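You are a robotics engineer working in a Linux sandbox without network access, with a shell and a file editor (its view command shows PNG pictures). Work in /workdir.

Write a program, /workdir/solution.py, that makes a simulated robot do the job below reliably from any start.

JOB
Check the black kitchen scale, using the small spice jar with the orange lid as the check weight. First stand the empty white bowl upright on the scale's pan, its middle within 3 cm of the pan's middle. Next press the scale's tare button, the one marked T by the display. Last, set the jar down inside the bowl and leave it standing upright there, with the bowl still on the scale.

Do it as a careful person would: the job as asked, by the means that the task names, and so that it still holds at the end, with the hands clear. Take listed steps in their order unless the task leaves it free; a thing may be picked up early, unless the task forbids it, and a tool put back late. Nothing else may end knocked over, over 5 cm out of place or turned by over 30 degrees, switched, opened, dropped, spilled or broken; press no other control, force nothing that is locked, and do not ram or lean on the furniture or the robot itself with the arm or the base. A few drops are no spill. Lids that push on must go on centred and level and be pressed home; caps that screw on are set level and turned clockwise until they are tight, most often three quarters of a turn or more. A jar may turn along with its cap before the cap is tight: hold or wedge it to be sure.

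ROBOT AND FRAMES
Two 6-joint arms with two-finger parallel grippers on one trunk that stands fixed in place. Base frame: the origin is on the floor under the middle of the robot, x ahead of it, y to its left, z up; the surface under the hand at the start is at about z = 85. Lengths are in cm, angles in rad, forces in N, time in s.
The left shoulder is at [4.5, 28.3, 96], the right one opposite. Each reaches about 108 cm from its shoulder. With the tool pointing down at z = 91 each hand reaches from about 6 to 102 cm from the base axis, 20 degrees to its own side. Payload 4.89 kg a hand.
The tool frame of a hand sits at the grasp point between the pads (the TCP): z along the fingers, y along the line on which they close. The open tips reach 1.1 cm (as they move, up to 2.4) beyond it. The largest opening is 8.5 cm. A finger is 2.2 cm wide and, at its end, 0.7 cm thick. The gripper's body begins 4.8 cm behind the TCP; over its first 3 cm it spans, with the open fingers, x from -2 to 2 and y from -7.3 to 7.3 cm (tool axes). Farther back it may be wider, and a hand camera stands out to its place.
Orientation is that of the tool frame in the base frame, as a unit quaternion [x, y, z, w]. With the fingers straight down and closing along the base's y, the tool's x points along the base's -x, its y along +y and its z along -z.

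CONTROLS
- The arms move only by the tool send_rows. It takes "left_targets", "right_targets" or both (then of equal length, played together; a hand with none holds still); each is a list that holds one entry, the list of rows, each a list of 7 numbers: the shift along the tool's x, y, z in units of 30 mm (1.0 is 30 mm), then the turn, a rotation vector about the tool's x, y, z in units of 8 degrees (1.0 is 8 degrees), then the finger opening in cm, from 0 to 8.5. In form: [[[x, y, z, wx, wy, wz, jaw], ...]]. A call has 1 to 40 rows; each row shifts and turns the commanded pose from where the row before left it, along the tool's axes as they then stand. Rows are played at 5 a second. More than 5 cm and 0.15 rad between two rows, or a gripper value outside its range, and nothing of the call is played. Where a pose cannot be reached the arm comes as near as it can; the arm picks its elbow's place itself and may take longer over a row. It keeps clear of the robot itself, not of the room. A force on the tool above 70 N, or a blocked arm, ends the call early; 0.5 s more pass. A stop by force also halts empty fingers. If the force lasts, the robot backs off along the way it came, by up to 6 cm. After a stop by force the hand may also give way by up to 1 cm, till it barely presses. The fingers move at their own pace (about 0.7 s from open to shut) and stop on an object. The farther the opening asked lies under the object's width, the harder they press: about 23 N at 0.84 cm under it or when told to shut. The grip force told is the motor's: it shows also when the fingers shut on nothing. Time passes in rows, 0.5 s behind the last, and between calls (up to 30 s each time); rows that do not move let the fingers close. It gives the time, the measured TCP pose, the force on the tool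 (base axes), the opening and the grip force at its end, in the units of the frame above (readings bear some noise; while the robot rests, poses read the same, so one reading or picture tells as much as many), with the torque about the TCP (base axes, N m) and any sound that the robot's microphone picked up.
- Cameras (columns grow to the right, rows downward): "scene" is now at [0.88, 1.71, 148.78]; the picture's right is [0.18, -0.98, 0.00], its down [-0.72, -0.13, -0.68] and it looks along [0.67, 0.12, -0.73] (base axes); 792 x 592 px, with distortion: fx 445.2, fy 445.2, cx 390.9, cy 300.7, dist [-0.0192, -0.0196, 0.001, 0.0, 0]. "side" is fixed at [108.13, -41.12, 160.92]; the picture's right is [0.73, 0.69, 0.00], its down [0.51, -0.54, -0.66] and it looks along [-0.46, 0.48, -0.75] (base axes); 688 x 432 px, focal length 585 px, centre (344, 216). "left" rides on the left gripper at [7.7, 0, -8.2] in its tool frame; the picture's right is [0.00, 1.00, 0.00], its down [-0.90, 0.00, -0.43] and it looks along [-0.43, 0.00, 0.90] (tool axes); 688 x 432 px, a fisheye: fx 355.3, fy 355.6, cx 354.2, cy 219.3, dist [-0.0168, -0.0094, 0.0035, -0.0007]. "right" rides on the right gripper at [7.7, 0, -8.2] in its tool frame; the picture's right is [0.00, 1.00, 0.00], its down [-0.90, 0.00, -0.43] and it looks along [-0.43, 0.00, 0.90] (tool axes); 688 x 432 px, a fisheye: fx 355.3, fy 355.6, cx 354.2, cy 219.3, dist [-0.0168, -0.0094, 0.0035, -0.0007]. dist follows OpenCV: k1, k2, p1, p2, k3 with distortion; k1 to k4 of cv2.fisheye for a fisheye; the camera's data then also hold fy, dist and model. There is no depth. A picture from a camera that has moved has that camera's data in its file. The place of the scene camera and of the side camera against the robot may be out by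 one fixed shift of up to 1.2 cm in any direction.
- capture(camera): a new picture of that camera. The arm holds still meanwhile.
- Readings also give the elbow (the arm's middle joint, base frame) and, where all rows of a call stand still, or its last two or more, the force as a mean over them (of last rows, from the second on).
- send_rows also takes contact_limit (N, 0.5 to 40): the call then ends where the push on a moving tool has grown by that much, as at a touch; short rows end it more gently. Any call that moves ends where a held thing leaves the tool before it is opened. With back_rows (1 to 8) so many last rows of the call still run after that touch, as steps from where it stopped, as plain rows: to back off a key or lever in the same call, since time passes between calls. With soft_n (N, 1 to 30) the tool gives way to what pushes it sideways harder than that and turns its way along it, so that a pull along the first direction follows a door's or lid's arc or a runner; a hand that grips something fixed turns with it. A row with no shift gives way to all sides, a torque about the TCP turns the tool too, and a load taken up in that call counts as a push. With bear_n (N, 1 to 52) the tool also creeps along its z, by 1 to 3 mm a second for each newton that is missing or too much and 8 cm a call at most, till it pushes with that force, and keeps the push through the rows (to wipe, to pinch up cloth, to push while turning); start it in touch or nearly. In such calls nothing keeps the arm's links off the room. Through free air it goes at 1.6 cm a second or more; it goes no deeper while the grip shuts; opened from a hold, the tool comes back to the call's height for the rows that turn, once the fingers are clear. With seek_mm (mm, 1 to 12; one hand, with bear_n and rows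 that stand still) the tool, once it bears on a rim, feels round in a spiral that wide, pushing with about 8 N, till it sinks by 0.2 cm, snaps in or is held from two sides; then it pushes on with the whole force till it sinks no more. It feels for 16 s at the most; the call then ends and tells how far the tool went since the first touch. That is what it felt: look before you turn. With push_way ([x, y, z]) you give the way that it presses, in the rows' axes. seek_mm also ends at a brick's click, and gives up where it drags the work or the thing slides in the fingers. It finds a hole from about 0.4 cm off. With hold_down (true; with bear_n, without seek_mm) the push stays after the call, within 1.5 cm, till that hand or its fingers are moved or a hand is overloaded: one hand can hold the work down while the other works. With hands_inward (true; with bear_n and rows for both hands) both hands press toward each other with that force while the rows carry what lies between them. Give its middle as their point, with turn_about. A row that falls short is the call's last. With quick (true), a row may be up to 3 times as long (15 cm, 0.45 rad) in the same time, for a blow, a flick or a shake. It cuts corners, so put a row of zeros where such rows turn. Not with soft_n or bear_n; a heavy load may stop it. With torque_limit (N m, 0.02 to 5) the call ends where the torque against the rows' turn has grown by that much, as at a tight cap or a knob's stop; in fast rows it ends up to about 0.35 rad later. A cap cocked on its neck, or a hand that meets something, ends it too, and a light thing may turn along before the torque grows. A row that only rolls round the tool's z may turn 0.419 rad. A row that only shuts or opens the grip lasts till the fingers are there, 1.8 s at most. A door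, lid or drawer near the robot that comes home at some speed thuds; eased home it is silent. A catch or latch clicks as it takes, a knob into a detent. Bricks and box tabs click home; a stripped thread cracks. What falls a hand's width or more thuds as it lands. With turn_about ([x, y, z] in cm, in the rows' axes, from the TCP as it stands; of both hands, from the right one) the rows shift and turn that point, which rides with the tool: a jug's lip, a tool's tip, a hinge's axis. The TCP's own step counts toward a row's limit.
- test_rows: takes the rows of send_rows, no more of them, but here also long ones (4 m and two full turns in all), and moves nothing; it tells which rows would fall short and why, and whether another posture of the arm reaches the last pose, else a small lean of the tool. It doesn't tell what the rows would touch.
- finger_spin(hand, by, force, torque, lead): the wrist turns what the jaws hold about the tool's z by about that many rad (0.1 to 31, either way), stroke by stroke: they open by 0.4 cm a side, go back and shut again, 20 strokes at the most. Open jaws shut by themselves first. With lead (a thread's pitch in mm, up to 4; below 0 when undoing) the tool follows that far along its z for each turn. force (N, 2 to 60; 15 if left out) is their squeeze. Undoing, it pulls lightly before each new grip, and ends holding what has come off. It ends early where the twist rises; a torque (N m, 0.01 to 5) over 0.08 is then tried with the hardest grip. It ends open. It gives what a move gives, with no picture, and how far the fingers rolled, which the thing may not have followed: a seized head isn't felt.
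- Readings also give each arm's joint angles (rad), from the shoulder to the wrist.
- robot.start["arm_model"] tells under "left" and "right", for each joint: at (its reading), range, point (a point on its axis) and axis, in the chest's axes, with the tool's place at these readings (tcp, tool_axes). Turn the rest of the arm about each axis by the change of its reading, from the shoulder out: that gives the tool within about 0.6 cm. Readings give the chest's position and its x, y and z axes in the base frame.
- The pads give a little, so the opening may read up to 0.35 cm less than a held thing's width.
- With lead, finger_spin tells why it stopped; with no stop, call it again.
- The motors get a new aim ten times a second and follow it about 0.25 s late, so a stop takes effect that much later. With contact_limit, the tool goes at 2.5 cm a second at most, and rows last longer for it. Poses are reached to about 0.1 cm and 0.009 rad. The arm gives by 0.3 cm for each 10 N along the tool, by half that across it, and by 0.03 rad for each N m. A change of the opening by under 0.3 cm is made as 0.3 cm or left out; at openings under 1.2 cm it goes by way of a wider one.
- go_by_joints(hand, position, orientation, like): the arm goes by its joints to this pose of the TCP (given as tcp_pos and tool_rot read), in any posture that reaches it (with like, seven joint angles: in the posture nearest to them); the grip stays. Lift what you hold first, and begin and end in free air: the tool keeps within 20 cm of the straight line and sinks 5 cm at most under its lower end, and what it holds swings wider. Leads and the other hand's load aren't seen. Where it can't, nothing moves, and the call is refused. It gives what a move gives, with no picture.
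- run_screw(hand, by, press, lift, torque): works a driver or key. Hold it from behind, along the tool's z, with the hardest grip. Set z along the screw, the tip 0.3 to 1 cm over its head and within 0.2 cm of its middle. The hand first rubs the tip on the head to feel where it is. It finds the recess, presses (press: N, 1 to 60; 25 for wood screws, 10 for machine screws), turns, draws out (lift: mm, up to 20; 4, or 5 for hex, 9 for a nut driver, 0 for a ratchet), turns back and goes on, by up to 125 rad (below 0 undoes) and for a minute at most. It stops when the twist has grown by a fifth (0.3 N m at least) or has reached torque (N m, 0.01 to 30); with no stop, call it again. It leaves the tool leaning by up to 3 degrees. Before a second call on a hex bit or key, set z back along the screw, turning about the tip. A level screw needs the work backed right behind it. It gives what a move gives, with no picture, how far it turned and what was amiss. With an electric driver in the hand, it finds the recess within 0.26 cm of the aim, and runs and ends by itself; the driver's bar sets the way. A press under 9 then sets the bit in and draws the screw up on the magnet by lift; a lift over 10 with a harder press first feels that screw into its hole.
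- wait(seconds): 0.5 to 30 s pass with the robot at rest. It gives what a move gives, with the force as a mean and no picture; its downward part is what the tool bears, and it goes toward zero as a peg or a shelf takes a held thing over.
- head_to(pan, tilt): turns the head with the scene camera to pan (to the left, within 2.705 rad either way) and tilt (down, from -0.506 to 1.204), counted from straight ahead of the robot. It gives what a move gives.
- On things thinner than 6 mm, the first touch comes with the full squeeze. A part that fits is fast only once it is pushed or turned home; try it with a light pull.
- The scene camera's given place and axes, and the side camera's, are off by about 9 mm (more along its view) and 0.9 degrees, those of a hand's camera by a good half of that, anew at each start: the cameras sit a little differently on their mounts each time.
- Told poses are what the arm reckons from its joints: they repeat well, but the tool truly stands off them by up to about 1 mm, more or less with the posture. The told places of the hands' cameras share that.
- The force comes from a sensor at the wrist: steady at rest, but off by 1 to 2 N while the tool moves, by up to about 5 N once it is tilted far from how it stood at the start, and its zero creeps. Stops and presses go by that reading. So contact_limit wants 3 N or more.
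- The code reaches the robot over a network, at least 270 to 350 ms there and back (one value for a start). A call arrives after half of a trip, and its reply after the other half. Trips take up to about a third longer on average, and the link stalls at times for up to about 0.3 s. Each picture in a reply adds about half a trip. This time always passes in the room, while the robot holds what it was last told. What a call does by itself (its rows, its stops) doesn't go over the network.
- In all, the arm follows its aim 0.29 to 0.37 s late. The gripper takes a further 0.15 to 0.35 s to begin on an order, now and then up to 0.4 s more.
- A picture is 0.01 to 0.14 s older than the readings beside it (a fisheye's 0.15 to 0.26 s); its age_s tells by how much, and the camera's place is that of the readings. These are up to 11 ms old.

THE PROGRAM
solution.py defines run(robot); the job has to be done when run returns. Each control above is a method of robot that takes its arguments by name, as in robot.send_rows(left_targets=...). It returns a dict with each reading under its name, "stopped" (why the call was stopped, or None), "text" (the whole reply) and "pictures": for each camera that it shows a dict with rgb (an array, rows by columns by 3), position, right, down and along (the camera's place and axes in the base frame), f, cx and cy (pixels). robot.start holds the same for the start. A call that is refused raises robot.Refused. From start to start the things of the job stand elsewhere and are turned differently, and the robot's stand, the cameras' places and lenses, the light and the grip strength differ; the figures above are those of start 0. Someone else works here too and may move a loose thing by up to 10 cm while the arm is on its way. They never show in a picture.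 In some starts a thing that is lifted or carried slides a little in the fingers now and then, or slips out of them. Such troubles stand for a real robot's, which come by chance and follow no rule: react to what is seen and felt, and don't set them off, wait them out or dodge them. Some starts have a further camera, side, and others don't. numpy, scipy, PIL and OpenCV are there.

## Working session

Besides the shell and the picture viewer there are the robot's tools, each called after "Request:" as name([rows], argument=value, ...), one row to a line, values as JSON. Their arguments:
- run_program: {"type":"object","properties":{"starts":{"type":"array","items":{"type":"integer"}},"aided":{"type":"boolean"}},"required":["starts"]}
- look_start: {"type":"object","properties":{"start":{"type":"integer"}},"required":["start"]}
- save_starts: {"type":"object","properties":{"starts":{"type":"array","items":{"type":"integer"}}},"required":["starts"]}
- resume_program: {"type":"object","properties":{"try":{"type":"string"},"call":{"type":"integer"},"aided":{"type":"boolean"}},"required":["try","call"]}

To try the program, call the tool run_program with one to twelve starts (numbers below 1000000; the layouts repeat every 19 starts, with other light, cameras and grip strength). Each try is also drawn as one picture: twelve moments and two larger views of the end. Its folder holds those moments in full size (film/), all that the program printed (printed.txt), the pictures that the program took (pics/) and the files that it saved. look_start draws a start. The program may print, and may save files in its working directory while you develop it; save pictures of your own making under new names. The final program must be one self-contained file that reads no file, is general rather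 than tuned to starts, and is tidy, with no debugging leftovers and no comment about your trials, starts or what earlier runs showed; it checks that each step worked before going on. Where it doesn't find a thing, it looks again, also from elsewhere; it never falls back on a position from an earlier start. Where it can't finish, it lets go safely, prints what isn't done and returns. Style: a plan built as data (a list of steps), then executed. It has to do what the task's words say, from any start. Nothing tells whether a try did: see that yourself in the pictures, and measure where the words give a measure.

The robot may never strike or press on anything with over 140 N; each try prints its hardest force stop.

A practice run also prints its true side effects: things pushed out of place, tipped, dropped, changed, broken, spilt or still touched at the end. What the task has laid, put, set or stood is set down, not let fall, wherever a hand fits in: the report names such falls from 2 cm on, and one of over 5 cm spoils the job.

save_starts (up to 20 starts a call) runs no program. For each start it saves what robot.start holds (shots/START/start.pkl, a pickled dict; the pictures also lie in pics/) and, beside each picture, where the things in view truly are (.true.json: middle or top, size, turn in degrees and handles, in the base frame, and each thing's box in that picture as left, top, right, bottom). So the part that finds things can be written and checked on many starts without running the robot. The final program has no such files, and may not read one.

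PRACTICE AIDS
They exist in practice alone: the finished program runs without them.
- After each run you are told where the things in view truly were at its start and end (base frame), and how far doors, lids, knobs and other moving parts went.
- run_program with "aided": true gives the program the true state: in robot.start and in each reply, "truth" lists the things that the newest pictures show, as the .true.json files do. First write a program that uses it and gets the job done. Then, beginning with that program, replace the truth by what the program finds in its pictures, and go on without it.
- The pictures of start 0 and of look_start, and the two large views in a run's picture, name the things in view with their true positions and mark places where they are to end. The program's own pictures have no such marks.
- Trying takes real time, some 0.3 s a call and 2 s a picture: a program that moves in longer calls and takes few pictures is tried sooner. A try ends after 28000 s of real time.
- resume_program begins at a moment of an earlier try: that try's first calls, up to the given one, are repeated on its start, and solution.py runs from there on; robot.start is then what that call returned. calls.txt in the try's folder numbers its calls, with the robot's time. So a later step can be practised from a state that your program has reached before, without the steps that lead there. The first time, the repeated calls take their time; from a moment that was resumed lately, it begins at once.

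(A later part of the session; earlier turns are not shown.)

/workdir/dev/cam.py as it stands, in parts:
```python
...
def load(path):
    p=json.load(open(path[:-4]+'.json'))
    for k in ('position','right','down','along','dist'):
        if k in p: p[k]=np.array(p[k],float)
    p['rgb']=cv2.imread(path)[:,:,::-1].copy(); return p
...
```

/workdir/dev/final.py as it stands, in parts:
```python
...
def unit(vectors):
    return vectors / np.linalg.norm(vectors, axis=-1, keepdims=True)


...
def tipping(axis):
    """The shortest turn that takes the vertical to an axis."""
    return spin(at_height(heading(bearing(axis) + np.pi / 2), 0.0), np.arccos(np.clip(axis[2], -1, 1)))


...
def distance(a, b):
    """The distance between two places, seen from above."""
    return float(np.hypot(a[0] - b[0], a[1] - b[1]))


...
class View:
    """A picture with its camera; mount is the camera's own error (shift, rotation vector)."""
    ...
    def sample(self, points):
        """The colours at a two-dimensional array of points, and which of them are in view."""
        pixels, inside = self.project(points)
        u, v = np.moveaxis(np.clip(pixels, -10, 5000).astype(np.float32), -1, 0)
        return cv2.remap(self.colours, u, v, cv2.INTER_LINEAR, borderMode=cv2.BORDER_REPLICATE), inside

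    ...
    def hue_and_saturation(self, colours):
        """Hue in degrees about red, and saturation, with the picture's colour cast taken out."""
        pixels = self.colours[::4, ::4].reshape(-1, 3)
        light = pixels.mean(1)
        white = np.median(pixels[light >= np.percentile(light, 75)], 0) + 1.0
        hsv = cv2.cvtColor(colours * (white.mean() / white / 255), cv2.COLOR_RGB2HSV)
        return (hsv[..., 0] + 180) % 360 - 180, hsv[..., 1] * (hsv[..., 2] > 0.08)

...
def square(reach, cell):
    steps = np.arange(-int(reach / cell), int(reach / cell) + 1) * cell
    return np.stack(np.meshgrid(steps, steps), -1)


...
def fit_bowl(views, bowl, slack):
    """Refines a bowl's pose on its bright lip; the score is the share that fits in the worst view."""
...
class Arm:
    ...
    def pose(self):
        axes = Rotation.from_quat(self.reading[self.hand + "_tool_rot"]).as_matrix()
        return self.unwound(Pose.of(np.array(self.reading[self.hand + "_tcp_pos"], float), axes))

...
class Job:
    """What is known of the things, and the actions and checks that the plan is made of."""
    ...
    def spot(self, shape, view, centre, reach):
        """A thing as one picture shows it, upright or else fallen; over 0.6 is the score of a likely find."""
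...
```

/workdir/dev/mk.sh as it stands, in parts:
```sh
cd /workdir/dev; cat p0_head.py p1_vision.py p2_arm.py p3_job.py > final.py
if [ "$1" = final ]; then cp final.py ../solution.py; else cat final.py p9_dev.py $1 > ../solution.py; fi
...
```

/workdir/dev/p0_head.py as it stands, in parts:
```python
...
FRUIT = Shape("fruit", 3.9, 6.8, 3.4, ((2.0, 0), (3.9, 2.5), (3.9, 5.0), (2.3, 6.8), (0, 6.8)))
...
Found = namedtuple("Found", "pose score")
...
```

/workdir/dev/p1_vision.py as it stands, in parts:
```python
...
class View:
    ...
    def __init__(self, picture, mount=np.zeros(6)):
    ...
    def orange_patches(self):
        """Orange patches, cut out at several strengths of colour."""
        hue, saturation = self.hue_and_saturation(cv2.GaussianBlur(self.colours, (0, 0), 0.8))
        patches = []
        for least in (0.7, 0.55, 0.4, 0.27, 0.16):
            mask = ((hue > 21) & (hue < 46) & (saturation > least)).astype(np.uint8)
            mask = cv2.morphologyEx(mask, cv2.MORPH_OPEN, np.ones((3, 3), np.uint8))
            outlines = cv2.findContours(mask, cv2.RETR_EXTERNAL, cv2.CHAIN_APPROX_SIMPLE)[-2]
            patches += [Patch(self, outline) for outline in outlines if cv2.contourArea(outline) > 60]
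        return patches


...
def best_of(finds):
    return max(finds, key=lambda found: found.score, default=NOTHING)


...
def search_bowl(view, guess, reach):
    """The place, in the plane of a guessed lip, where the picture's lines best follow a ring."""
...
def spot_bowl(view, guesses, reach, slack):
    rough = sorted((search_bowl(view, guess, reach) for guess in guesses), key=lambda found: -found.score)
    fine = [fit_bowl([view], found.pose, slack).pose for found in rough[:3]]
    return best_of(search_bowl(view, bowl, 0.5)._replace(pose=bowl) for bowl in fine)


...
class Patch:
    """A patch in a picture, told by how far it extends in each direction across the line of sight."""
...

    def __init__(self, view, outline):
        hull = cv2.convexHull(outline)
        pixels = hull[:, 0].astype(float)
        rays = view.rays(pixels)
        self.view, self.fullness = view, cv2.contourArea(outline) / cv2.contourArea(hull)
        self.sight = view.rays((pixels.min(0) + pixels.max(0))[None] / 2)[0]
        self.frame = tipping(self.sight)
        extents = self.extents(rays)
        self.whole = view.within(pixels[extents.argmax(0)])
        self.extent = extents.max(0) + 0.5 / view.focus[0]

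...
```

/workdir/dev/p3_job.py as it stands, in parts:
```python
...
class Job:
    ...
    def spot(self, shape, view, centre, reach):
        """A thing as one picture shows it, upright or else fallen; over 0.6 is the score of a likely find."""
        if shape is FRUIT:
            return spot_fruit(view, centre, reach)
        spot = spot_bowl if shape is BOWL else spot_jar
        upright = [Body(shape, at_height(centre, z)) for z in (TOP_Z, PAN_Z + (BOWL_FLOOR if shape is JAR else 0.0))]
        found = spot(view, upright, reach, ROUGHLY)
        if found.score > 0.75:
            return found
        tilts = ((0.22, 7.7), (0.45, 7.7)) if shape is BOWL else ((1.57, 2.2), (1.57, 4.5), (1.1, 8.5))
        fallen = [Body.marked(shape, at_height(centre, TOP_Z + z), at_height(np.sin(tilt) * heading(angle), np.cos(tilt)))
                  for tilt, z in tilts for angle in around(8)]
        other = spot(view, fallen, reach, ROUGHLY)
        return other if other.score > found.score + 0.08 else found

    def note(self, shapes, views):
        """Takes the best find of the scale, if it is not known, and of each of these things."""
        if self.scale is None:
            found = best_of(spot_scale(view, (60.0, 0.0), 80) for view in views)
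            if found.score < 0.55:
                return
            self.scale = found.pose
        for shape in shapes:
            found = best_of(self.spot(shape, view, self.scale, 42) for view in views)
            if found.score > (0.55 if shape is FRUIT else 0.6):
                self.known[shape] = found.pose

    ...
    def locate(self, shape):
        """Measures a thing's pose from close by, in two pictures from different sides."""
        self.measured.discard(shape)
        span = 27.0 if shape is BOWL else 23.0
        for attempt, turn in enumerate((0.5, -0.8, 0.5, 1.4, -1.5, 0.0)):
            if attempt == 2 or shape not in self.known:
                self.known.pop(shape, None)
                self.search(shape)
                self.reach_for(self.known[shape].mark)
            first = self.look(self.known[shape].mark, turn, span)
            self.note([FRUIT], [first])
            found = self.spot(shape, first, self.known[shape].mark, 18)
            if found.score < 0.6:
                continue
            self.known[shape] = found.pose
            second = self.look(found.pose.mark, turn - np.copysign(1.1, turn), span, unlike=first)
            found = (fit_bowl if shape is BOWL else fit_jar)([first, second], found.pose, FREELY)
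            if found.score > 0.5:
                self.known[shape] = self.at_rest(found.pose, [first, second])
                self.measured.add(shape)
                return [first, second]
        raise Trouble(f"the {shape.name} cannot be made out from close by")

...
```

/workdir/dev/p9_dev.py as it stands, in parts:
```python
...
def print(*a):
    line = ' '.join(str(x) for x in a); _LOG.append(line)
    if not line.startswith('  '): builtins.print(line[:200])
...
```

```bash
        down = standing(arm.pose, self.carried, goal, arm.pose.yaw)
        touched = arm.feel(down.shifted(1.0 * UP)) or arm.feel(down.shifted(-2.0 * UP), step=0.15)
        if not arm.gripping or self.carried.foot[2] > goal[2] + 1.5:
            self.check_hold()
        if not touched or self.carried.foot[2] > goal[2] + 2.0:
            raise Trouble(f"the {shape.name} did not come down where it should")
        self.known[shape] = Body(shape, at_height(self.carried.middle, goal[2]))
        self.release()

    def release(self):
        arm, self.held = self.arm, None
        if arm.jaw < arm.opening + 0.2:
            arm.grip(min(arm.opening + 2.7, 8.5))
        here = arm.pose
        if here.position[2] < TRAVEL_Z - 1:
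            arm.move(here.backed(7), step=1.2)

    def free_places(self, shape, near):
        """Clear places on the top between where things have stood, each with its distance from a point."""
        points = self.obstacles(shape)
        corners = self.pick_places + [near, at_height(self.scale, TOP_Z)]
        places = np.vstack([np.linspace(a[:2], b[:2], 12) for a in self.pick_places + [near] for b in corners])
        gaps = np.minimum(cdist(places, points[:, :2]).min(1), off_scale(self.scale, places)) - shape.radius
        return [(at_height(place, TOP_Z), distance(place, near) + 2 * max(0.0, 3 - gap))
                for place, gap in zip(places, gaps) if gap > (0.8 if shape is JAR else -1.5)]

    def let_go(self):
        """Stands what is held on the nearest safe place, and takes the hand away."""
        if self.arm is None:
            return
        if self.held is not None and self.arm.gripping:
            body = self.carried
            home = self.pan if body.shape is BOWL else self.known[BOWL].foot + BOWL_FLOOR * UP
            places = self.free_places(body.shape, body.middle) + [(home, distance(home, body.middle))]
            goal = min(places, key=lambda place: place[1])[0]
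            try:
                if distance(goal, body.foot) > 1.5 or body.tilt > 0.3:
                    self.carry(goal, self.arm.pose.yaw, fussy=False)
                return self.lower(goal)
            except Trouble:
                if self.arm.gripping:
                    self.arm.feel(self.arm.pose.shifted(-14 * UP), step=0.3)
        self.release()

    # The steps

    def survey(self):
        if self.scale is None and not self.known:
            self.note([BOWL, JAR, FRUIT], [View(picture) for picture in self.robot.start["pictures"].values()])
        if self.scale is None:
            self.search()
        if BOWL not in self.known or JAR not in self.known:
            self.reach_for(self.scale)
            self.search(BOWL, JAR)

    def things_found(self):
        return self.scale is not None and (bool(self.pick_places) or (BOWL in self.known and JAR in self.known))

    def place_bowl(self):
        goal, yaw = self.take(BOWL, lambda: [(self.pan, 0.0)])
        self.tared = self.tared and self.jar_is_inside()
        self.carry(goal, yaw)
        self.check_hold()
        if distance(goal, self.pan) > 1.0:
            self.carry(self.pan, yaw)
        self.lower(self.pan)
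        self.set_down.add(BOWL)
        for view in self.locate(BOWL):
            self.follow_scale(view)

    def bowl_on_pan(self):
        bowl = self.known.get(BOWL)
        return (BOWL in self.set_down and bowl is not None and bowl.tilt == 0 and bowl.foot[2] == PAN_Z
                and distance(bowl.foot, self.pan) < 2.3)

    def plan_press(self):
        button = at_height(on_scale(self.scale, BUTTON), BUTTON_Z + FINGER_TIP)
        choices = []
        for arm in self.arms:
            for turn in around(24):
                pose = Pose(button, bearing(self.pan - button) + turn)
                cost = self.cost(arm, pose, 0.0) + self.cost(arm, pose.shifted(8 * UP), 0.0) / 2
                choices.append((cost + 2 * abs(turn), arm, pose))
        return self.cheapest(choices, "press the tare button")

    def display_shows_zero(self):
        """Whether the display shows zero; None where it cannot be read from any side."""
        for turn in (0.3, -0.5, 1.0, -1.1):
            target = at_height(on_scale(self.scale, (1.5, -7.0)), PAN_Z)
            view = self.look(target, wrap(self.scale[2] + np.pi / 2 - self.arm.facing(target)) + turn)
            width = display_text_width(view, self.scale) if self.follow_scale(view) else None
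            if width is not None:
                return width < 3.5
        return None

    def press_tare(self):
        self.use(self.plan_press()[0])
        self.display_shows_zero()
        arm, pose = self.plan_press()
        self.use(arm)
        before = self.scale
        arm.grip(0.0)
        arm.travel(pose.shifted(8 * UP), TRAVEL_Z - 4)
        self.follow_scale(arm.view())
        if distance(on_scale(before, BUTTON), on_scale(self.scale, BUTTON)) > 0.8:
            raise Trouble("the scale is not where it was")
        if arm.feel(pose.shifted(1.0 * UP), force=5.0):
            raise Trouble("a finger touched something on the way to the button")
        arm.feel(pose.shifted(-2.0 * UP), force=min(12.0 + 9.0 * self.presses, 40.0), step=0.15)
        self.presses += 1
        clicked = arm.heard("click")
        arm.move(pose.shifted(9 * UP), step=1.5)
        zero = self.display_shows_zero()
        self.tared = clicked if zero is None else zero

    def scale_tared(self):
        return self.tared

    def jar_goals(self):
        """The bowl's floor; for a fallen jar also places where it can first be stood up."""
        jar, goals = self.known[JAR], [(self.known[BOWL].foot + BOWL_FLOOR * UP, 0.0)]
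        if jar.tilt > 0.25:
            for place, against in sorted(self.free_places(JAR, jar.middle), key=lambda place: place[1]):
                if len(goals) < 5 and all(distance(place, other) > 6 for other, _ in goals):
                    goals.append((place, 3.0 + 0.3 * against))
        return goals

    def place_jar(self):
        self.withdrawn = False
        if BOWL not in self.measured:
            self.locate(BOWL)
            if not self.bowl_on_pan():
                return
        goal, yaw = self.take(JAR, self.jar_goals)
        self.measured.discard(BOWL)
        self.carry(goal, yaw)
        self.check_hold()
        self.lower(goal)
        if goal[2] > PAN_Z:
            self.set_down.add(JAR)
            self.locate(BOWL)
            self.locate(JAR)

    def jar_is_inside(self):
        return JAR in self.known and distance(self.known[JAR].middle, self.known[BOWL].foot) < BOWL.radius

    def jar_in_bowl(self):
        return (JAR in self.set_down and JAR in self.measured and self.known[JAR].tilt == 0
                and distance(self.known[JAR].foot, self.known[BOWL].foot) < 1.5)

    def withdraw(self):
        self.park(self.arm)
        self.withdrawn = True

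    def hands_clear(self):
        return self.withdrawn


Step = namedtuple("Step", "name act done tries")

PLAN = [
    Step("find the scale, the bowl and the jar", Job.survey, Job.things_found, 3),
    Step("stand the bowl on the pan", Job.place_bowl, Job.bowl_on_pan, 8),
    Step("press the tare button", Job.press_tare, Job.scale_tared, 6),
    Step("stand the jar in the bowl", Job.place_jar, Job.jar_in_bowl, 8),
    Step("take the hands away", Job.withdraw, Job.hands_clear, 2),
]


def run(robot):
    """Always works on the first step of the plan whose result does not hold."""
    job, tries = Job(robot), Counter()
    while True:
        step = next((step for step in PLAN if not step.done(job)), None)
        if step is None:
            print("Done.")
            return
        if tries[step] == step.tries:
            print("Not done: " + "; ".join(later.name for later in PLAN[PLAN.index(step):]))
            return
        tries[step] += 1
        try:
            step.act(job)
        except (Trouble, robot.Refused) as trouble:
            print(f"{step.name}: {trouble}")
            job.let_go()
E
cat >> p1_vision.py <<'E'
E
python3 - <<'E'
s=open('/workdir/dev/p1_vision.py').read()
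s=s.replace('''# The fruit
''','''def with_glass(views, jar):
    """A lid looks alike from both ends: the glass is where it can rest, or else where lines and print show."""
    other = Body.marked(JAR, jar.mark, -jar.axis)
    if abs(jar.axis[2]) > 0.3:
        return jar if jar.axis[2] > 0 else other

    def detail(view, body):
        across = unit(np.cross(body.axis, body.middle - view.position))
        places = np.arange(1.0, 8.0, 0.1)[:, None, None] * body.axis + np.arange(-2.4, 2.4, 0.1)[:, None] * across
        dx, dy = gradients(*view.sample(body.foot + places), 0.7)
        return np.mean(np.minimum(np.hypot(dx, dy), 0.04))

    return max((jar, other), key=lambda body: sum(detail(view, body) for view in views))


# The fruit
''')
open('/workdir/dev/p1_vision.py','w').write(s)
E
cat > p9_dev.py <<'E'

# ---- practice-only tracing
_run = run
import builtins, pickle, traceback
_LOG = []; _REC = []; _CAPS = []
def print(*a):
    line = ' '.join(str(x) for x in a); _LOG.append(line)
    if not line.startswith('  '): builtins.print(line[:200])
_T = {}
class _Proxy:
    def __init__(s, robot):
        s._r = robot; s.start = robot.start; s.Refused = robot.Refused; s.n = 0; s._truth(robot.start)
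    def _truth(s, r):
        for o in r.get('truth') or []:
            if 'centre' in o: _T[o['name']] = o
    def __getattr__(s, name):
        f = getattr(s._r, name)
        def call(**kw):
            r = f(**kw); s.n += 1; s._truth(r)
            if name == 'send_rows':
                h = 'left' if 'left_targets' in kw else 'right'
                heard = [l for l in r['text'].split('\n') if l.startswith('heard')]
                print('  #%d t%.1f %s n%d cl%s' % (s.n, r['time_s'], h[0], len(kw[h + '_targets'][0]), kw.get('contact_limit', '')), r[h + '_tcp_pos'], 'F', r[h + '_force'], 'op', r[h + '_opening'], r[h + '_grasp_force'], heard or '', (r['stopped'] or '')[:70])
            elif name == 'capture':
                J = _J[0] if _J else None
                _CAPS.append(r['pictures'][kw['camera']])
                _REC.append(dict(kind='cap', n=s.n, cam=kw['camera'], truth=dict(_T), scale=J and J.scale, known=J and {k.name: (b.foot, b.axis) for k, b in J.known.items()}, held=J and J.held and J.held.shape.name,
                                 mount=J and {a.hand: a.mount for a in J.arms}, pose=J and {a.hand: tuple(a.pose) for a in J.arms}, jaw=J and {a.hand: a.opening for a in J.arms}))
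                print('  #%d cap' % s.n, kw['camera'], *['%s%s/%d' % (k[0], _T[k]['centre'], _T[k]['tilt']) for k in ('cereal bowl', 'spice jar') if any(o['name'] == k for o in r.get('truth') or [])])
            return r
        return call
_N = {'bowl': 'cereal bowl', 'jar': 'spice jar'}
def _show(f):
    if f.pose is None: return 'nothing'
    if not isinstance(f.pose, Body): return '%s score %.2f' % (np.round(f.pose, 2), f.score)
    b = f.pose; t = _T.get(_N[b.shape.name])
    return 'mid %s tilt %.0f score %.2f' % (np.round(b.middle, 1), np.degrees(b.tilt), f.score) + (' err %.2f' % np.linalg.norm(b.foot + b.axis * (5.0 if b.shape is JAR else 3.4) - t['centre']) if t else '')
def _wrap(name, show, when=lambda *a: True):
    f = globals()[name]
    def g(*a, **k):
        r = f(*a, **k)
        if when(*a): print('    ' + name, show(r))
        return r
    globals()[name] = g
_wrap('fit_mount', lambda r: [np.round(x, 3) for x in r]); _wrap('display_text_width', str)
for _n in ('spot_scale', 'spot_bowl', 'spot_jar'): _wrap(_n, _show)
for _n in ('fit_bowl', 'fit_jar'): _wrap(_n, _show, lambda views, *a: len(views) > 1)
_ch = Job.cheapest
def _c(self, choices, what):
    r = _ch(self, choices, what)
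    if not what.startswith('look'):
        print('    plan', what, r[0].hand, *[np.round(np.hstack(x), 2) if isinstance(x, tuple) else np.round(x, 2) for x in r[1:]], 'costs', [round(float(min([c[0] for c in choices if c[1] is a] + [999])), 1) for a in self.arms])
    return r
Job.cheapest = _c
_hold = Job.check_hold
def _h(self):
    before = self.held; r = _hold(self)
    if self.held is not before: print('slid: %s by %s, tilt now %.0f' % (before.shape.name, np.round(self.held.foot - before.foot, 1), np.degrees(self.carried.tilt)))
    return r
Job.check_hold = _h
_J = []
_ji = Job.__init__
def _j(self, robot):
    _ji(self, robot); _J.append(self)
Job.__init__ = _j
def run(robot):
    np.set_printoptions(suppress=True, linewidth=200, legacy='1.25')
    del _LOG[:], _REC[:], _CAPS[:], _J[:]; _T.clear()
    try:
        _run(_Proxy(robot))
    except Exception:
        _LOG.append(traceback.format_exc()); raise
    finally:
        open('trace.txt', 'w').write('\n'.join(_LOG) + '\n'); pickle.dump(_REC, open('rec.pkl', 'wb'))
E
sh mk.sh; cat > tv.py <<'E'
import sys,pickle,json,glob,time,numpy as np
import final as F
from cam import load
class R: pass
for s in range(int(sys.argv[1]),int(sys.argv[2])):
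    d=f'../shots/{s}'; st=pickle.load(open(d+'/start.pkl','rb')); T={}
    for f in glob.glob(d+'/pics/*.true.json'):
        for o in json.load(open(f))['things']:
            if 'centre' in o: T[o['name']]=o
    job=F.Job.__new__(F.Job); job.scale=np.append(T['kitchen scale']['centre'][:2],0); job.known={}
    out=[]; t=time.time()
    for shape,n in ((F.BOWL,'cereal bowl'),(F.JAR,'spice jar')):
        for cam,p in st['pictures'].items():
            f=job.spot(shape,F.View(p),job.scale,42)
            e=99 if f.pose is None else F.distance(f.pose.middle,T[n]['centre'])
            out.append('%s %.2f/%.0f%s'%(cam[:2],f.score,e,'!' if e>6 and f.score>0.55 else '')+('t' if f.pose is not None and f.pose.tilt>.2 else ''))
        out.append('|')
    print(s,' '.join(out),'%.1fs'%(time.time()-t))
E
python3 tv.py 0 38
```

```text
0 sc 0.92/1 ri 0.64/21!t le 0.52/23 si 0.97/1 | sc 0.95/1 ri 0.96/1 le 0.97/0 si 0.91/2 | 1.3s
1 sc 0.88/1 ri 0.65/1 le 0.84/1 si 0.94/1 | sc 0.94/2 ri 0.92/5 le 0.97/0 si 0.93/2 | 0.9s
2 sc 0.88/1 ri 0.72/1 le 0.58/0 si 0.74/1 | sc 0.96/2 ri 0.50/42 le 0.96/0 si 0.97/1 | 1.7s
3 sc 0.92/2 ri 0.92/0 le 0.88/1 si 0.94/0 | sc 0.87/3 ri 0.96/1 le 0.96/0 si 0.94/1 | 0.5s
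4 sc 0.90/1 ri 0.71/0 le 0.69/46!t si 0.94/0 | sc 0.93/5 ri 0.91/1 le 0.95/1 si 0.93/0 | 1.3s
5 sc 0.87/2 ri 0.58/19!t le 0.63/39!t si 0.94/1 | sc 0.94/2 ri 0.94/1 le 0.96/0 si 0.93/2 | 1.3s
6 sc 0.93/1 ri 0.92/1 le 0.95/1 si 0.96/1 | sc 0.92/1 ri 0.94/1 le 0.96/1 si 0.92/2 | 0.5s
7 sc 0.85/2 ri 0.90/1 le 0.66/40!t si 0.96/1 | sc 0.94/3 ri 0.89/2 le 0.93/0 si 0.94/2 | 0.9s
8 sc 0.89/2 ri 0.89/1 le 0.96/1 si 0.95/1 | sc 0.92/2 ri 0.45/49 le 0.97/1 si 0.96/2 | 0.5s
9 sc 0.87/1 ri 0.61/21!t le 0.66/39!t si 0.93/1 | sc 0.84/1 ri 0.84/2 le 0.96/1 si 0.90/1 | 1.2s
10 sc 0.91/2 ri 0.73/1 le 0.77/2 si 0.96/1 | sc 0.92/3 ri 0.93/2 le 0.98/1 si 0.94/1 | 0.8s
11 sc 0.91/0 ri 0.92/1 le 0.55/5 si 0.96/1 | sc 0.94/1 ri 0.85/1 le 0.83/2 si 0.94/2 | 0.8s
12 sc 0.88/3 ri 0.49/9 le 0.88/1 si 0.96/1 | sc 0.94/2 ri 0.97/5 le 0.95/1 si 0.96/2 | 0.8s
13 sc 0.87/2 ri 0.84/0 le 0.67/43!t si 0.94/0 | sc 0.94/2 ri 0.96/0 le 0.95/1 si 0.95/3 | 0.8s
14 sc 0.90/1 ri 0.58/0 le 0.87/0 si 0.92/2 | sc 0.85/5t ri 0.78/2 le 0.93/1 si 0.91/3 | 0.9s
15 sc 0.69/1 ri 0.89/1 le 0.81/1 si 0.95/0 | sc 0.93/2 ri 0.95/1 le 0.96/1 si 0.92/2 | 0.8s
16 sc 0.91/1 ri 0.50/2 le 0.93/0 si 0.95/0 | sc 0.87/8!t ri 0.69/40! le 0.98/0 si 0.76/2 | 0.9s
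17 sc 0.95/1 ri 0.77/0 le 0.93/1 si 0.94/0 | sc 0.95/0 ri 0.95/0 le 0.96/1 si 0.95/1 | 0.5s
18 sc 0.89/1 ri 0.88/0 le 0.67/43!t si 0.94/0 | sc 0.92/0 ri 0.57/2 le 0.96/1 si 0.94/2 | 0.9s
19 sc 0.92/1 ri 0.62/20!t le 0.53/27 si 0.93/1 | sc 0.95/1 ri 0.88/1 le 0.95/1 si 0.90/4 | 1.2s
20 sc 0.90/1 ri 0.68/1 le 0.67/7! si 0.95/1 | sc 0.93/1 ri 0.96/4 le 0.96/0 si 0.96/3 | 1.2s
21 sc 0.89/1 ri 0.45/2 le 0.88/0 si 0.89/1 | sc 0.96/1 ri 0.62/39!t le 0.96/0 si 0.86/1 | 0.9s
22 sc 0.93/0 ri 0.77/0 le 0.81/1 si 0.91/1 | sc 0.89/1 ri 0.59/14! le 0.96/1 si 0.95/2 | 0.5s
23 sc 0.91/2 ri 0.67/1 le 0.52/25 si 0.95/1 | sc 0.74/12!t ri 0.93/2 le 0.93/0 si 0.94/1 | 1.3s
24 sc 0.82/1 ri 0.49/2 le 0.65/41!t si 0.97/1 | sc 0.90/4 ri 0.93/2 le 0.93/2 si 0.92/1 | 1.2s
25 sc 0.94/1 ri 0.67/0 le 0.95/1 si 0.96/1 | sc 0.94/1 ri 0.30/46 le 0.71/37!t si 0.92/3 | 1.0s
26 sc 0.89/1 ri 0.62/19!t le 0.67/5 si 0.97/1 | sc 0.96/0 ri 0.82/54!t le 0.94/1 si 0.95/4 | 1.3s
27 sc 0.91/2 ri 0.90/1 le 0.83/1 si 0.95/0 | sc 0.93/2 ri 0.54/42t le 0.95/1 si 0.92/2 | 0.5s
28 sc 0.86/3 ri 0.51/23 le 0.50/30 si 0.97/1 | sc 0.88/2 ri 0.91/2 le 0.75/1 si 0.91/2 | 1.3s
29 sc 0.88/2 ri 0.58/3 le 0.94/1 si 0.82/1 | sc 0.90/1 ri 0.30/16t le 0.96/1 si 0.96/1 | 0.9s
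30 sc 0.88/2 ri 0.92/0 le 0.75/40!t si 0.96/2 | sc 0.93/1 ri 0.89/2 le 0.97/1 si 0.95/2 | 0.9s
31 sc 0.84/1 ri 0.50/9t le 0.57/33! si 0.95/1 | sc 0.86/6t ri 0.75/22! le 0.96/1 si 0.95/1 | 1.4s
32 sc 0.90/1 ri 0.61/25!t le 0.64/41!t si 0.95/1 | sc 0.94/1 ri 0.92/2 le 0.95/0 si 0.96/3 | 1.3s
33 sc 0.89/1 ri 0.40/31 le 0.58/1 si 0.95/1 | sc 0.90/1 ri 0.00/99 le 0.97/1 si 0.94/2 | 1.3s
34 sc 0.91/2 ri 0.77/1 le 0.94/1 si 0.96/1 | sc 0.94/1 ri 0.94/3 le 0.96/0 si 0.91/2 | 0.5s
35 sc 0.82/0 ri 0.54/0 le 0.69/1 si 0.95/1 | sc 0.95/0 ri 0.43/52t le 0.97/0 si 0.91/2 | 1.3s
36 sc 0.95/1 ri 0.75/1 le 0.92/1 si 0.92/0 | sc 0.94/0 ri 0.96/1 le 0.96/1 si 0.91/3 | 0.5s
37 sc 0.87/0 ri 0.71/8!t le 0.59/43!t si 0.96/1 | sc 0.93/5 ri 0.66/15!t le 0.94/1 si 0.95/2 | 1.3s
```

```bash
cd /workdir/dev && cat > tv2.py <<'E'
import sys,pickle,json,glob,time,numpy as np,cv2
import final as F
tb,fb,tj,fj=[],[],[],[]
for s in range(0,38):
    d=f'../shots/{s}'; st=pickle.load(open(d+'/start.pkl','rb')); T={}
    for f in glob.glob(d+'/pics/*.true.json'):
        for o in json.load(open(f))['things']:
            if 'centre' in o: T[o['name']]=o
    job=F.Job.__new__(F.Job); job.scale=np.append(T['kitchen scale']['centre'][:2],0); job.known={}
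    for cam,p in st['pictures'].items():
        v=F.View(p)
        f=job.spot(F.BOWL,v,job.scale,42); e=F.distance(f.pose.middle,T['cereal bowl']['centre'])
        share=F.fit_bowl([v],f.pose,F.AS_GUESSED).score
        (tb if e<6 else fb).append((round(f.score,2),round(share,2)))
        f=job.spot(F.JAR,v,job.scale,42)
        if f.pose is None: continue
        e=F.distance(f.pose.middle,T['spice jar']['centre'])
        col,_=v.sample(f.pose.mark+F.square(0.8,0.2)@F.tipping(F.unit(f.pose.mark-v.position))[:,:2].T); h,sa=v.hue_and_saturation(col)
        (tj if e<13 else fj).append((round(f.score,2),round(float(np.median(h))),round(float(np.median(sa)),2),round(float(np.median(col.max(-1))))))
print('true bowl',sorted(tb,key=sum)[:30]); print('false bowl',sorted(fb,key=sum)[::-1][:14])
tj=np.array(tj); print(np.percentile(tj,[0,2,5,20,50,95,100],axis=0)); print('false jar',sorted(fj)[::-1])
E
python3 tv2.py
```

```text
true bowl [(0.45, 0.76), (0.5, 0.72), (0.55, 0.7), (0.49, 0.78), (0.58, 0.7), (0.67, 0.77), (0.71, 0.74), (0.54, 0.96), (0.69, 0.84), (0.65, 0.88), (0.68, 0.86), (0.77, 0.78), (0.58, 0.98), (0.67, 0.9), (0.58, 1.0), (0.58, 1.0), (0.67, 0.92), (0.77, 0.83), (0.73, 0.88), (0.74, 0.88), (0.77, 0.89), (0.75, 0.91), (0.77, 0.9), (0.83, 0.86), (0.69, 1.0), (0.84, 0.86), (0.81, 0.89), (0.81, 0.9), (0.72, 1.0), (0.82, 0.93)]
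false bowl [(0.75, 0.64), (0.69, 0.6), (0.64, 0.6), (0.59, 0.64), (0.66, 0.56), (0.65, 0.56), (0.67, 0.53), (0.62, 0.58), (0.63, 0.57), (0.67, 0.51), (0.71, 0.46), (0.61, 0.56), (0.62, 0.53), (0.66, 0.49)]
[[5.7000e-01 2.2000e+01 8.0000e-02 6.1000e+01]
 [7.5740e-01 2.4000e+01 3.2000e-01 1.1066e+02]
 [8.4000e-01 2.6000e+01 4.0850e-01 1.1685e+02]
 [9.1000e-01 3.1000e+01 7.4000e-01 1.4740e+02]
 [9.4000e-01 3.2000e+01 8.2500e-01 1.6850e+02]
 [9.7000e-01 3.4000e+01 8.7000e-01 2.1530e+02]
 [9.8000e-01 3.4000e+01 8.9000e-01 2.4300e+02]]
false jar [(0.82, 33, 0.17, 148), (0.75, 31, 0.36, 83), (0.71, 27, 0.32, 56), (0.69, 30, 0.41, 104), (0.66, 33, 0.82, 205), (0.62, 34, 0.18, 98), (0.59, 35, 0.49, 134), (0.54, 34, 0.18, 102), (0.5, 29, 0.34, 98), (0.45, 30, 0.39, 78), (0.43, 30, 0.29, 88), (0.3, 35, 0.16, 116), (0.3, 19, 0.08, 38)]
```

```bash
cd /workdir/dev && python3 - <<'E'
s=open('p1_vision.py').read()
s=s.replace('''    fine = [fit_bowl([view], found.pose, slack).pose for found in rough[:3]]
    return best_of(search_bowl(view, bowl, 0.5)._replace(pose=bowl) for bowl in fine)
''','''    fine = [fit_bowl([view], found.pose, slack) for found in rough[:3]]
    return best_of(Found(bowl, (share + search_bowl(view, bowl, 0.5).score) / 2) for bowl, share in fine)
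''')
s=s.replace("patches += [Patch(self, outline) for outline in outlines if cv2.contourArea(outline) > 60]","patches += [Patch(self, outline, saturation) for outline in outlines if cv2.contourArea(outline) > 60]")
s=s.replace('''    def __init__(self, view, outline):
        hull = cv2.convexHull(outline)
''','''    def __init__(self, view, outline, saturation):
        hull = cv2.convexHull(outline)
        left, top, width, height = cv2.boundingRect(outline)
        vivid = min(1.0, 0.55 + 0.65 * np.percentile(saturation[top:top + height, left:left + width], 75))
''')
s=s.replace("self.view, self.fullness = view, cv2.contourArea(outline) / cv2.contourArea(hull)","self.view, self.quality = view, vivid * cv2.contourArea(outline) / cv2.contourArea(hull)")
s=s.replace("fullness","quality")
open('p1_vision.py','w').write(s)
s=open('p3_job.py').read()
s=s.replace("over 0.6 is the score of a likely find","over 0.7 is the score of a likely find")
s=s.replace("if found.score > 0.75:","if found.score > 0.85:").replace("(0.55 if shape is FRUIT else 0.6)","(0.55 if shape is FRUIT else 0.7)")
s=s.replace("            if found.score < 0.6:\n                continue","            if found.score < 0.65:\n                continue")
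open('p3_job.py','w').write(s)
E
sh mk.sh; python3 tv.py 0 38 | grep -E '!|t ' | sed -E 's/[a-z]{2} 0\.[89][0-9]\/[0-5] //g' ; python3 t7.py | cut -c1-60 | head -3
```

```text
0 ri 0.56/20! le 0.50/23 | | 1.3s
4 ri 0.73/0 le 0.64/46!t | | 1.3s
5 ri 0.51/20 le 0.59/39!t | | 1.3s
7 le 0.58/40!t | | 0.9s
9 ri 0.52/20 le 0.62/39!t | | 1.4s
13 le 0.60/40!t | | 0.9s
14 ri 0.78/0 | sc 0.85/5t | 0.9s
16 ri 0.62/2 | sc 0.87/8!t ri 0.55/40! si 0.88/11!t | 1.0s
18 le 0.59/43!t | ri 0.57/2 | 0.9s
19 ri 0.59/20!t le 0.52/27 | | 1.3s
21 ri 0.61/2 | ri 0.42/39t si 0.77/1 | 1.0s
22 | ri 0.57/14! | 1.0s
23 le 0.50/27 | sc 0.73/12!t | 1.3s
24 ri 0.69/0 le 0.61/41!t | | 1.3s
25 ri 0.78/0 | ri 0.19/46 le 0.53/37t | 1.0s
26 ri 0.54/18 le 0.70/5 | ri 0.54/54t | 1.3s
27 | ri 0.44/47t | 0.5s
28 ri 0.49/23 le 0.56/28!t | le 0.75/1 | 1.5s
29 ri 0.64/0 | ri 0.25/16t | 0.9s
30 le 0.69/40!t | | 0.9s
31 ri 0.34/23 le 0.53/33 | sc 0.86/6t ri 0.59/22! | 1.4s
32 ri 0.56/25!t le 0.63/41!t | | 1.3s
35 ri 0.74/0 | ri 0.33/52t | 1.4s
37 ri 0.63/2 le 0.61/43!t | ri 0.64/15!t | 1.4s
1 ['0.66 [ 0.51  1.07 -0.08] tilt 10/8 sc 0.00/0.00', '0.68 
2 ['0.60 [ 0.01 -0.27  0.53] tilt 8/9 sc 0.00/0.00', '0.64 [
4 ['0.67 [-0.11 -0.04  0.49] tilt 8/8 sc 0.34/0.55', '0.73 [
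```

Request:
run_program(starts=[2,5,10], aided=true)

```text
start 2: the program ran to its end; ended at 176 s after 76 calls; force stops 0; side effects: none; picture: runs/006_start2/film.png
truly, at the start (base frame, cm): cereal bowl middle [72.6, 47.0, 88.4], turned 98.0 degrees; kitchen scale pan top [53.0, 48.3, 86.8], turned 0.0 degrees; kitchen scale tare button middle [58.5, 37.9, 86.9], slid to -0.0 (shut 0.0, open 0.2); spice jar middle [34.0, 42.1, 90.0], turned -96.0 degrees; cereal bowl top [72.6, 47.0, 85.8], turned 98.0 degrees; lid middle [34.0, 42.1, 94.4], turned -96.0 degrees; apple middle [33.0, 56.5, 88.3], turned -90.0 degrees; kitchen scale middle [53.0, 46.5, 85.9], turned 0.0 degrees
truly, at the end (base frame, cm): cereal bowl middle [53.3, 47.6, 90.2], turned 99.0 degrees; kitchen scale pan top [53.0, 48.3, 86.8], turned 0.0 degrees; kitchen scale tare button middle [58.5, 37.9, 86.9], slid to -0.0 (shut 0.0, open 0.2); spice jar middle [53.2, 47.6, 92.6], turned -97.0 degrees; cereal bowl top [53.3, 47.6, 87.6], turned 99.0 degrees; lid middle [53.2, 47.6, 97.0], turned -97.0 degrees; apple middle [33.0, 56.5, 88.3], turned -90.0 degrees; kitchen scale middle [53.0, 46.5, 85.9], turned 0.0 degrees
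truly, parts that move: kitchen scale tare button slides from 0 (shut) to 2 (open) mm: -0 at the start, -0 to 1.7 on the way, -0 at the end; top drawer slides from 0 (shut) to 475 (open) mm: 0 at the start, 0 to 0 on the way, 0 at the end
slid: bowl by [0.4 1.1 1. ], tilt now 9
Done.

start 5: the program ran to its end; ended at 207 s after 91 calls; force stops 0; side effects: none; picture: runs/006_start5/film.png
truly, at the start (base frame, cm): cereal bowl middle [89.4, -5.9, 88.4], turned -24.0 degrees; kitchen scale pan top [77.5, 9.6, 86.8], turned -45.0 degrees; kitchen scale tare button middle [74.0, -1.6, 86.9], slid to -0.0 (shut 0.0, open 0.2); spice jar middle [58.7, -3.1, 90.0], turned -171.0 degrees; cereal bowl top [89.4, -5.9, 85.8], turned -24.0 degrees; lid middle [58.7, -3.1, 94.4], turned -171.0 degrees; apple middle [69.2, 29.6, 88.3], turned -135.0 degrees; side plate middle [95.5, -46.0, 92.0], turned -135.0 degrees; kitchen scale middle [76.2, 8.3, 85.9], turned -45.0 degrees
truly, at the end (base frame, cm): cereal bowl middle [77.6, 9.8, 90.2], turned -23.0 degrees; kitchen scale pan top [77.5, 9.6, 86.8], turned -45.0 degrees; kitchen scale tare button middle [74.0, -1.6, 86.9], slid to -0.0 (shut 0.0, open 0.2); spice jar middle [78.3, 9.2, 92.6], turned -171.0 degrees; cereal bowl top [77.6, 9.8, 87.6], turned -23.0 degrees; apple middle [69.2, 29.6, 88.3], turned -135.0 degrees
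truly, parts that move: kitchen scale tare button slides from 0 (shut) to 2 (open) mm: -0 at the start, -0 to 1.6 on the way, -0 at the end; top drawer slides from 0 (shut) to 475 (open) mm: 0 at the start, 0 to 0 on the way, 0 at the end
slid: jar by [ 0.6 -0.  -0.5], tilt now 0
Done.

start 10: the program ran to its end; ended at 168 s after 76 calls; force stops 0; side effects: none; picture: runs/006_start10/film.png
truly, at the start (base frame, cm): cereal bowl middle [78.4, -17.9, 88.4], turned 140.0 degrees; kitchen scale pan top [69.7, 1.9, 86.8], turned -45.0 degrees; kitchen scale tare button middle [66.3, -9.4, 86.9], slid to -0.0 (shut 0.0, open 0.2); spice jar middle [58.1, 8.7, 90.0], turned 175.0 degrees; cereal bowl top [78.4, -17.9, 85.8], turned 140.0 degrees; lid middle [58.1, 8.7, 94.4], turned 175.0 degrees; apple middle [61.4, 21.8, 88.3], turned -135.0 degrees; kitchen scale middle [68.4, 0.6, 85.9], turned -45.0 degrees; side plate middle [91.9, -49.5, 92.0], turned -135.0 degrees
truly, at the end (base frame, cm): cereal bowl middle [69.7, 2.2, 90.2], turned 141.0 degrees; kitchen scale pan top [69.7, 1.9, 86.8], turned -45.0 degrees; kitchen scale tare button middle [66.3, -9.4, 86.9], slid to -0.0 (shut 0.0, open 0.2); spice jar middle [70.2, 1.9, 92.6], turned 175.0 degrees; cereal bowl top [69.7, 2.2, 87.6], turned 141.0 degrees; apple middle [61.4, 21.8, 88.3], turned -135.0 degrees
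truly, parts that move: kitchen scale tare button slides from 0 (shut) to 2 (open) mm: -0 at the start, -0 to 1.6 on the way, -0 at the end; top drawer slides from 0 (shut) to 475 (open) mm: 0 at the start, 0 to 0 on the way, 0 at the end; second drawer slides from 0 (shut) to 475 (open) mm: 0 at the start, 0 to 0 on the way, 0 at the end
slid: jar by [ 0.2 -0.2 -0.3], tilt now 0
Done.
```

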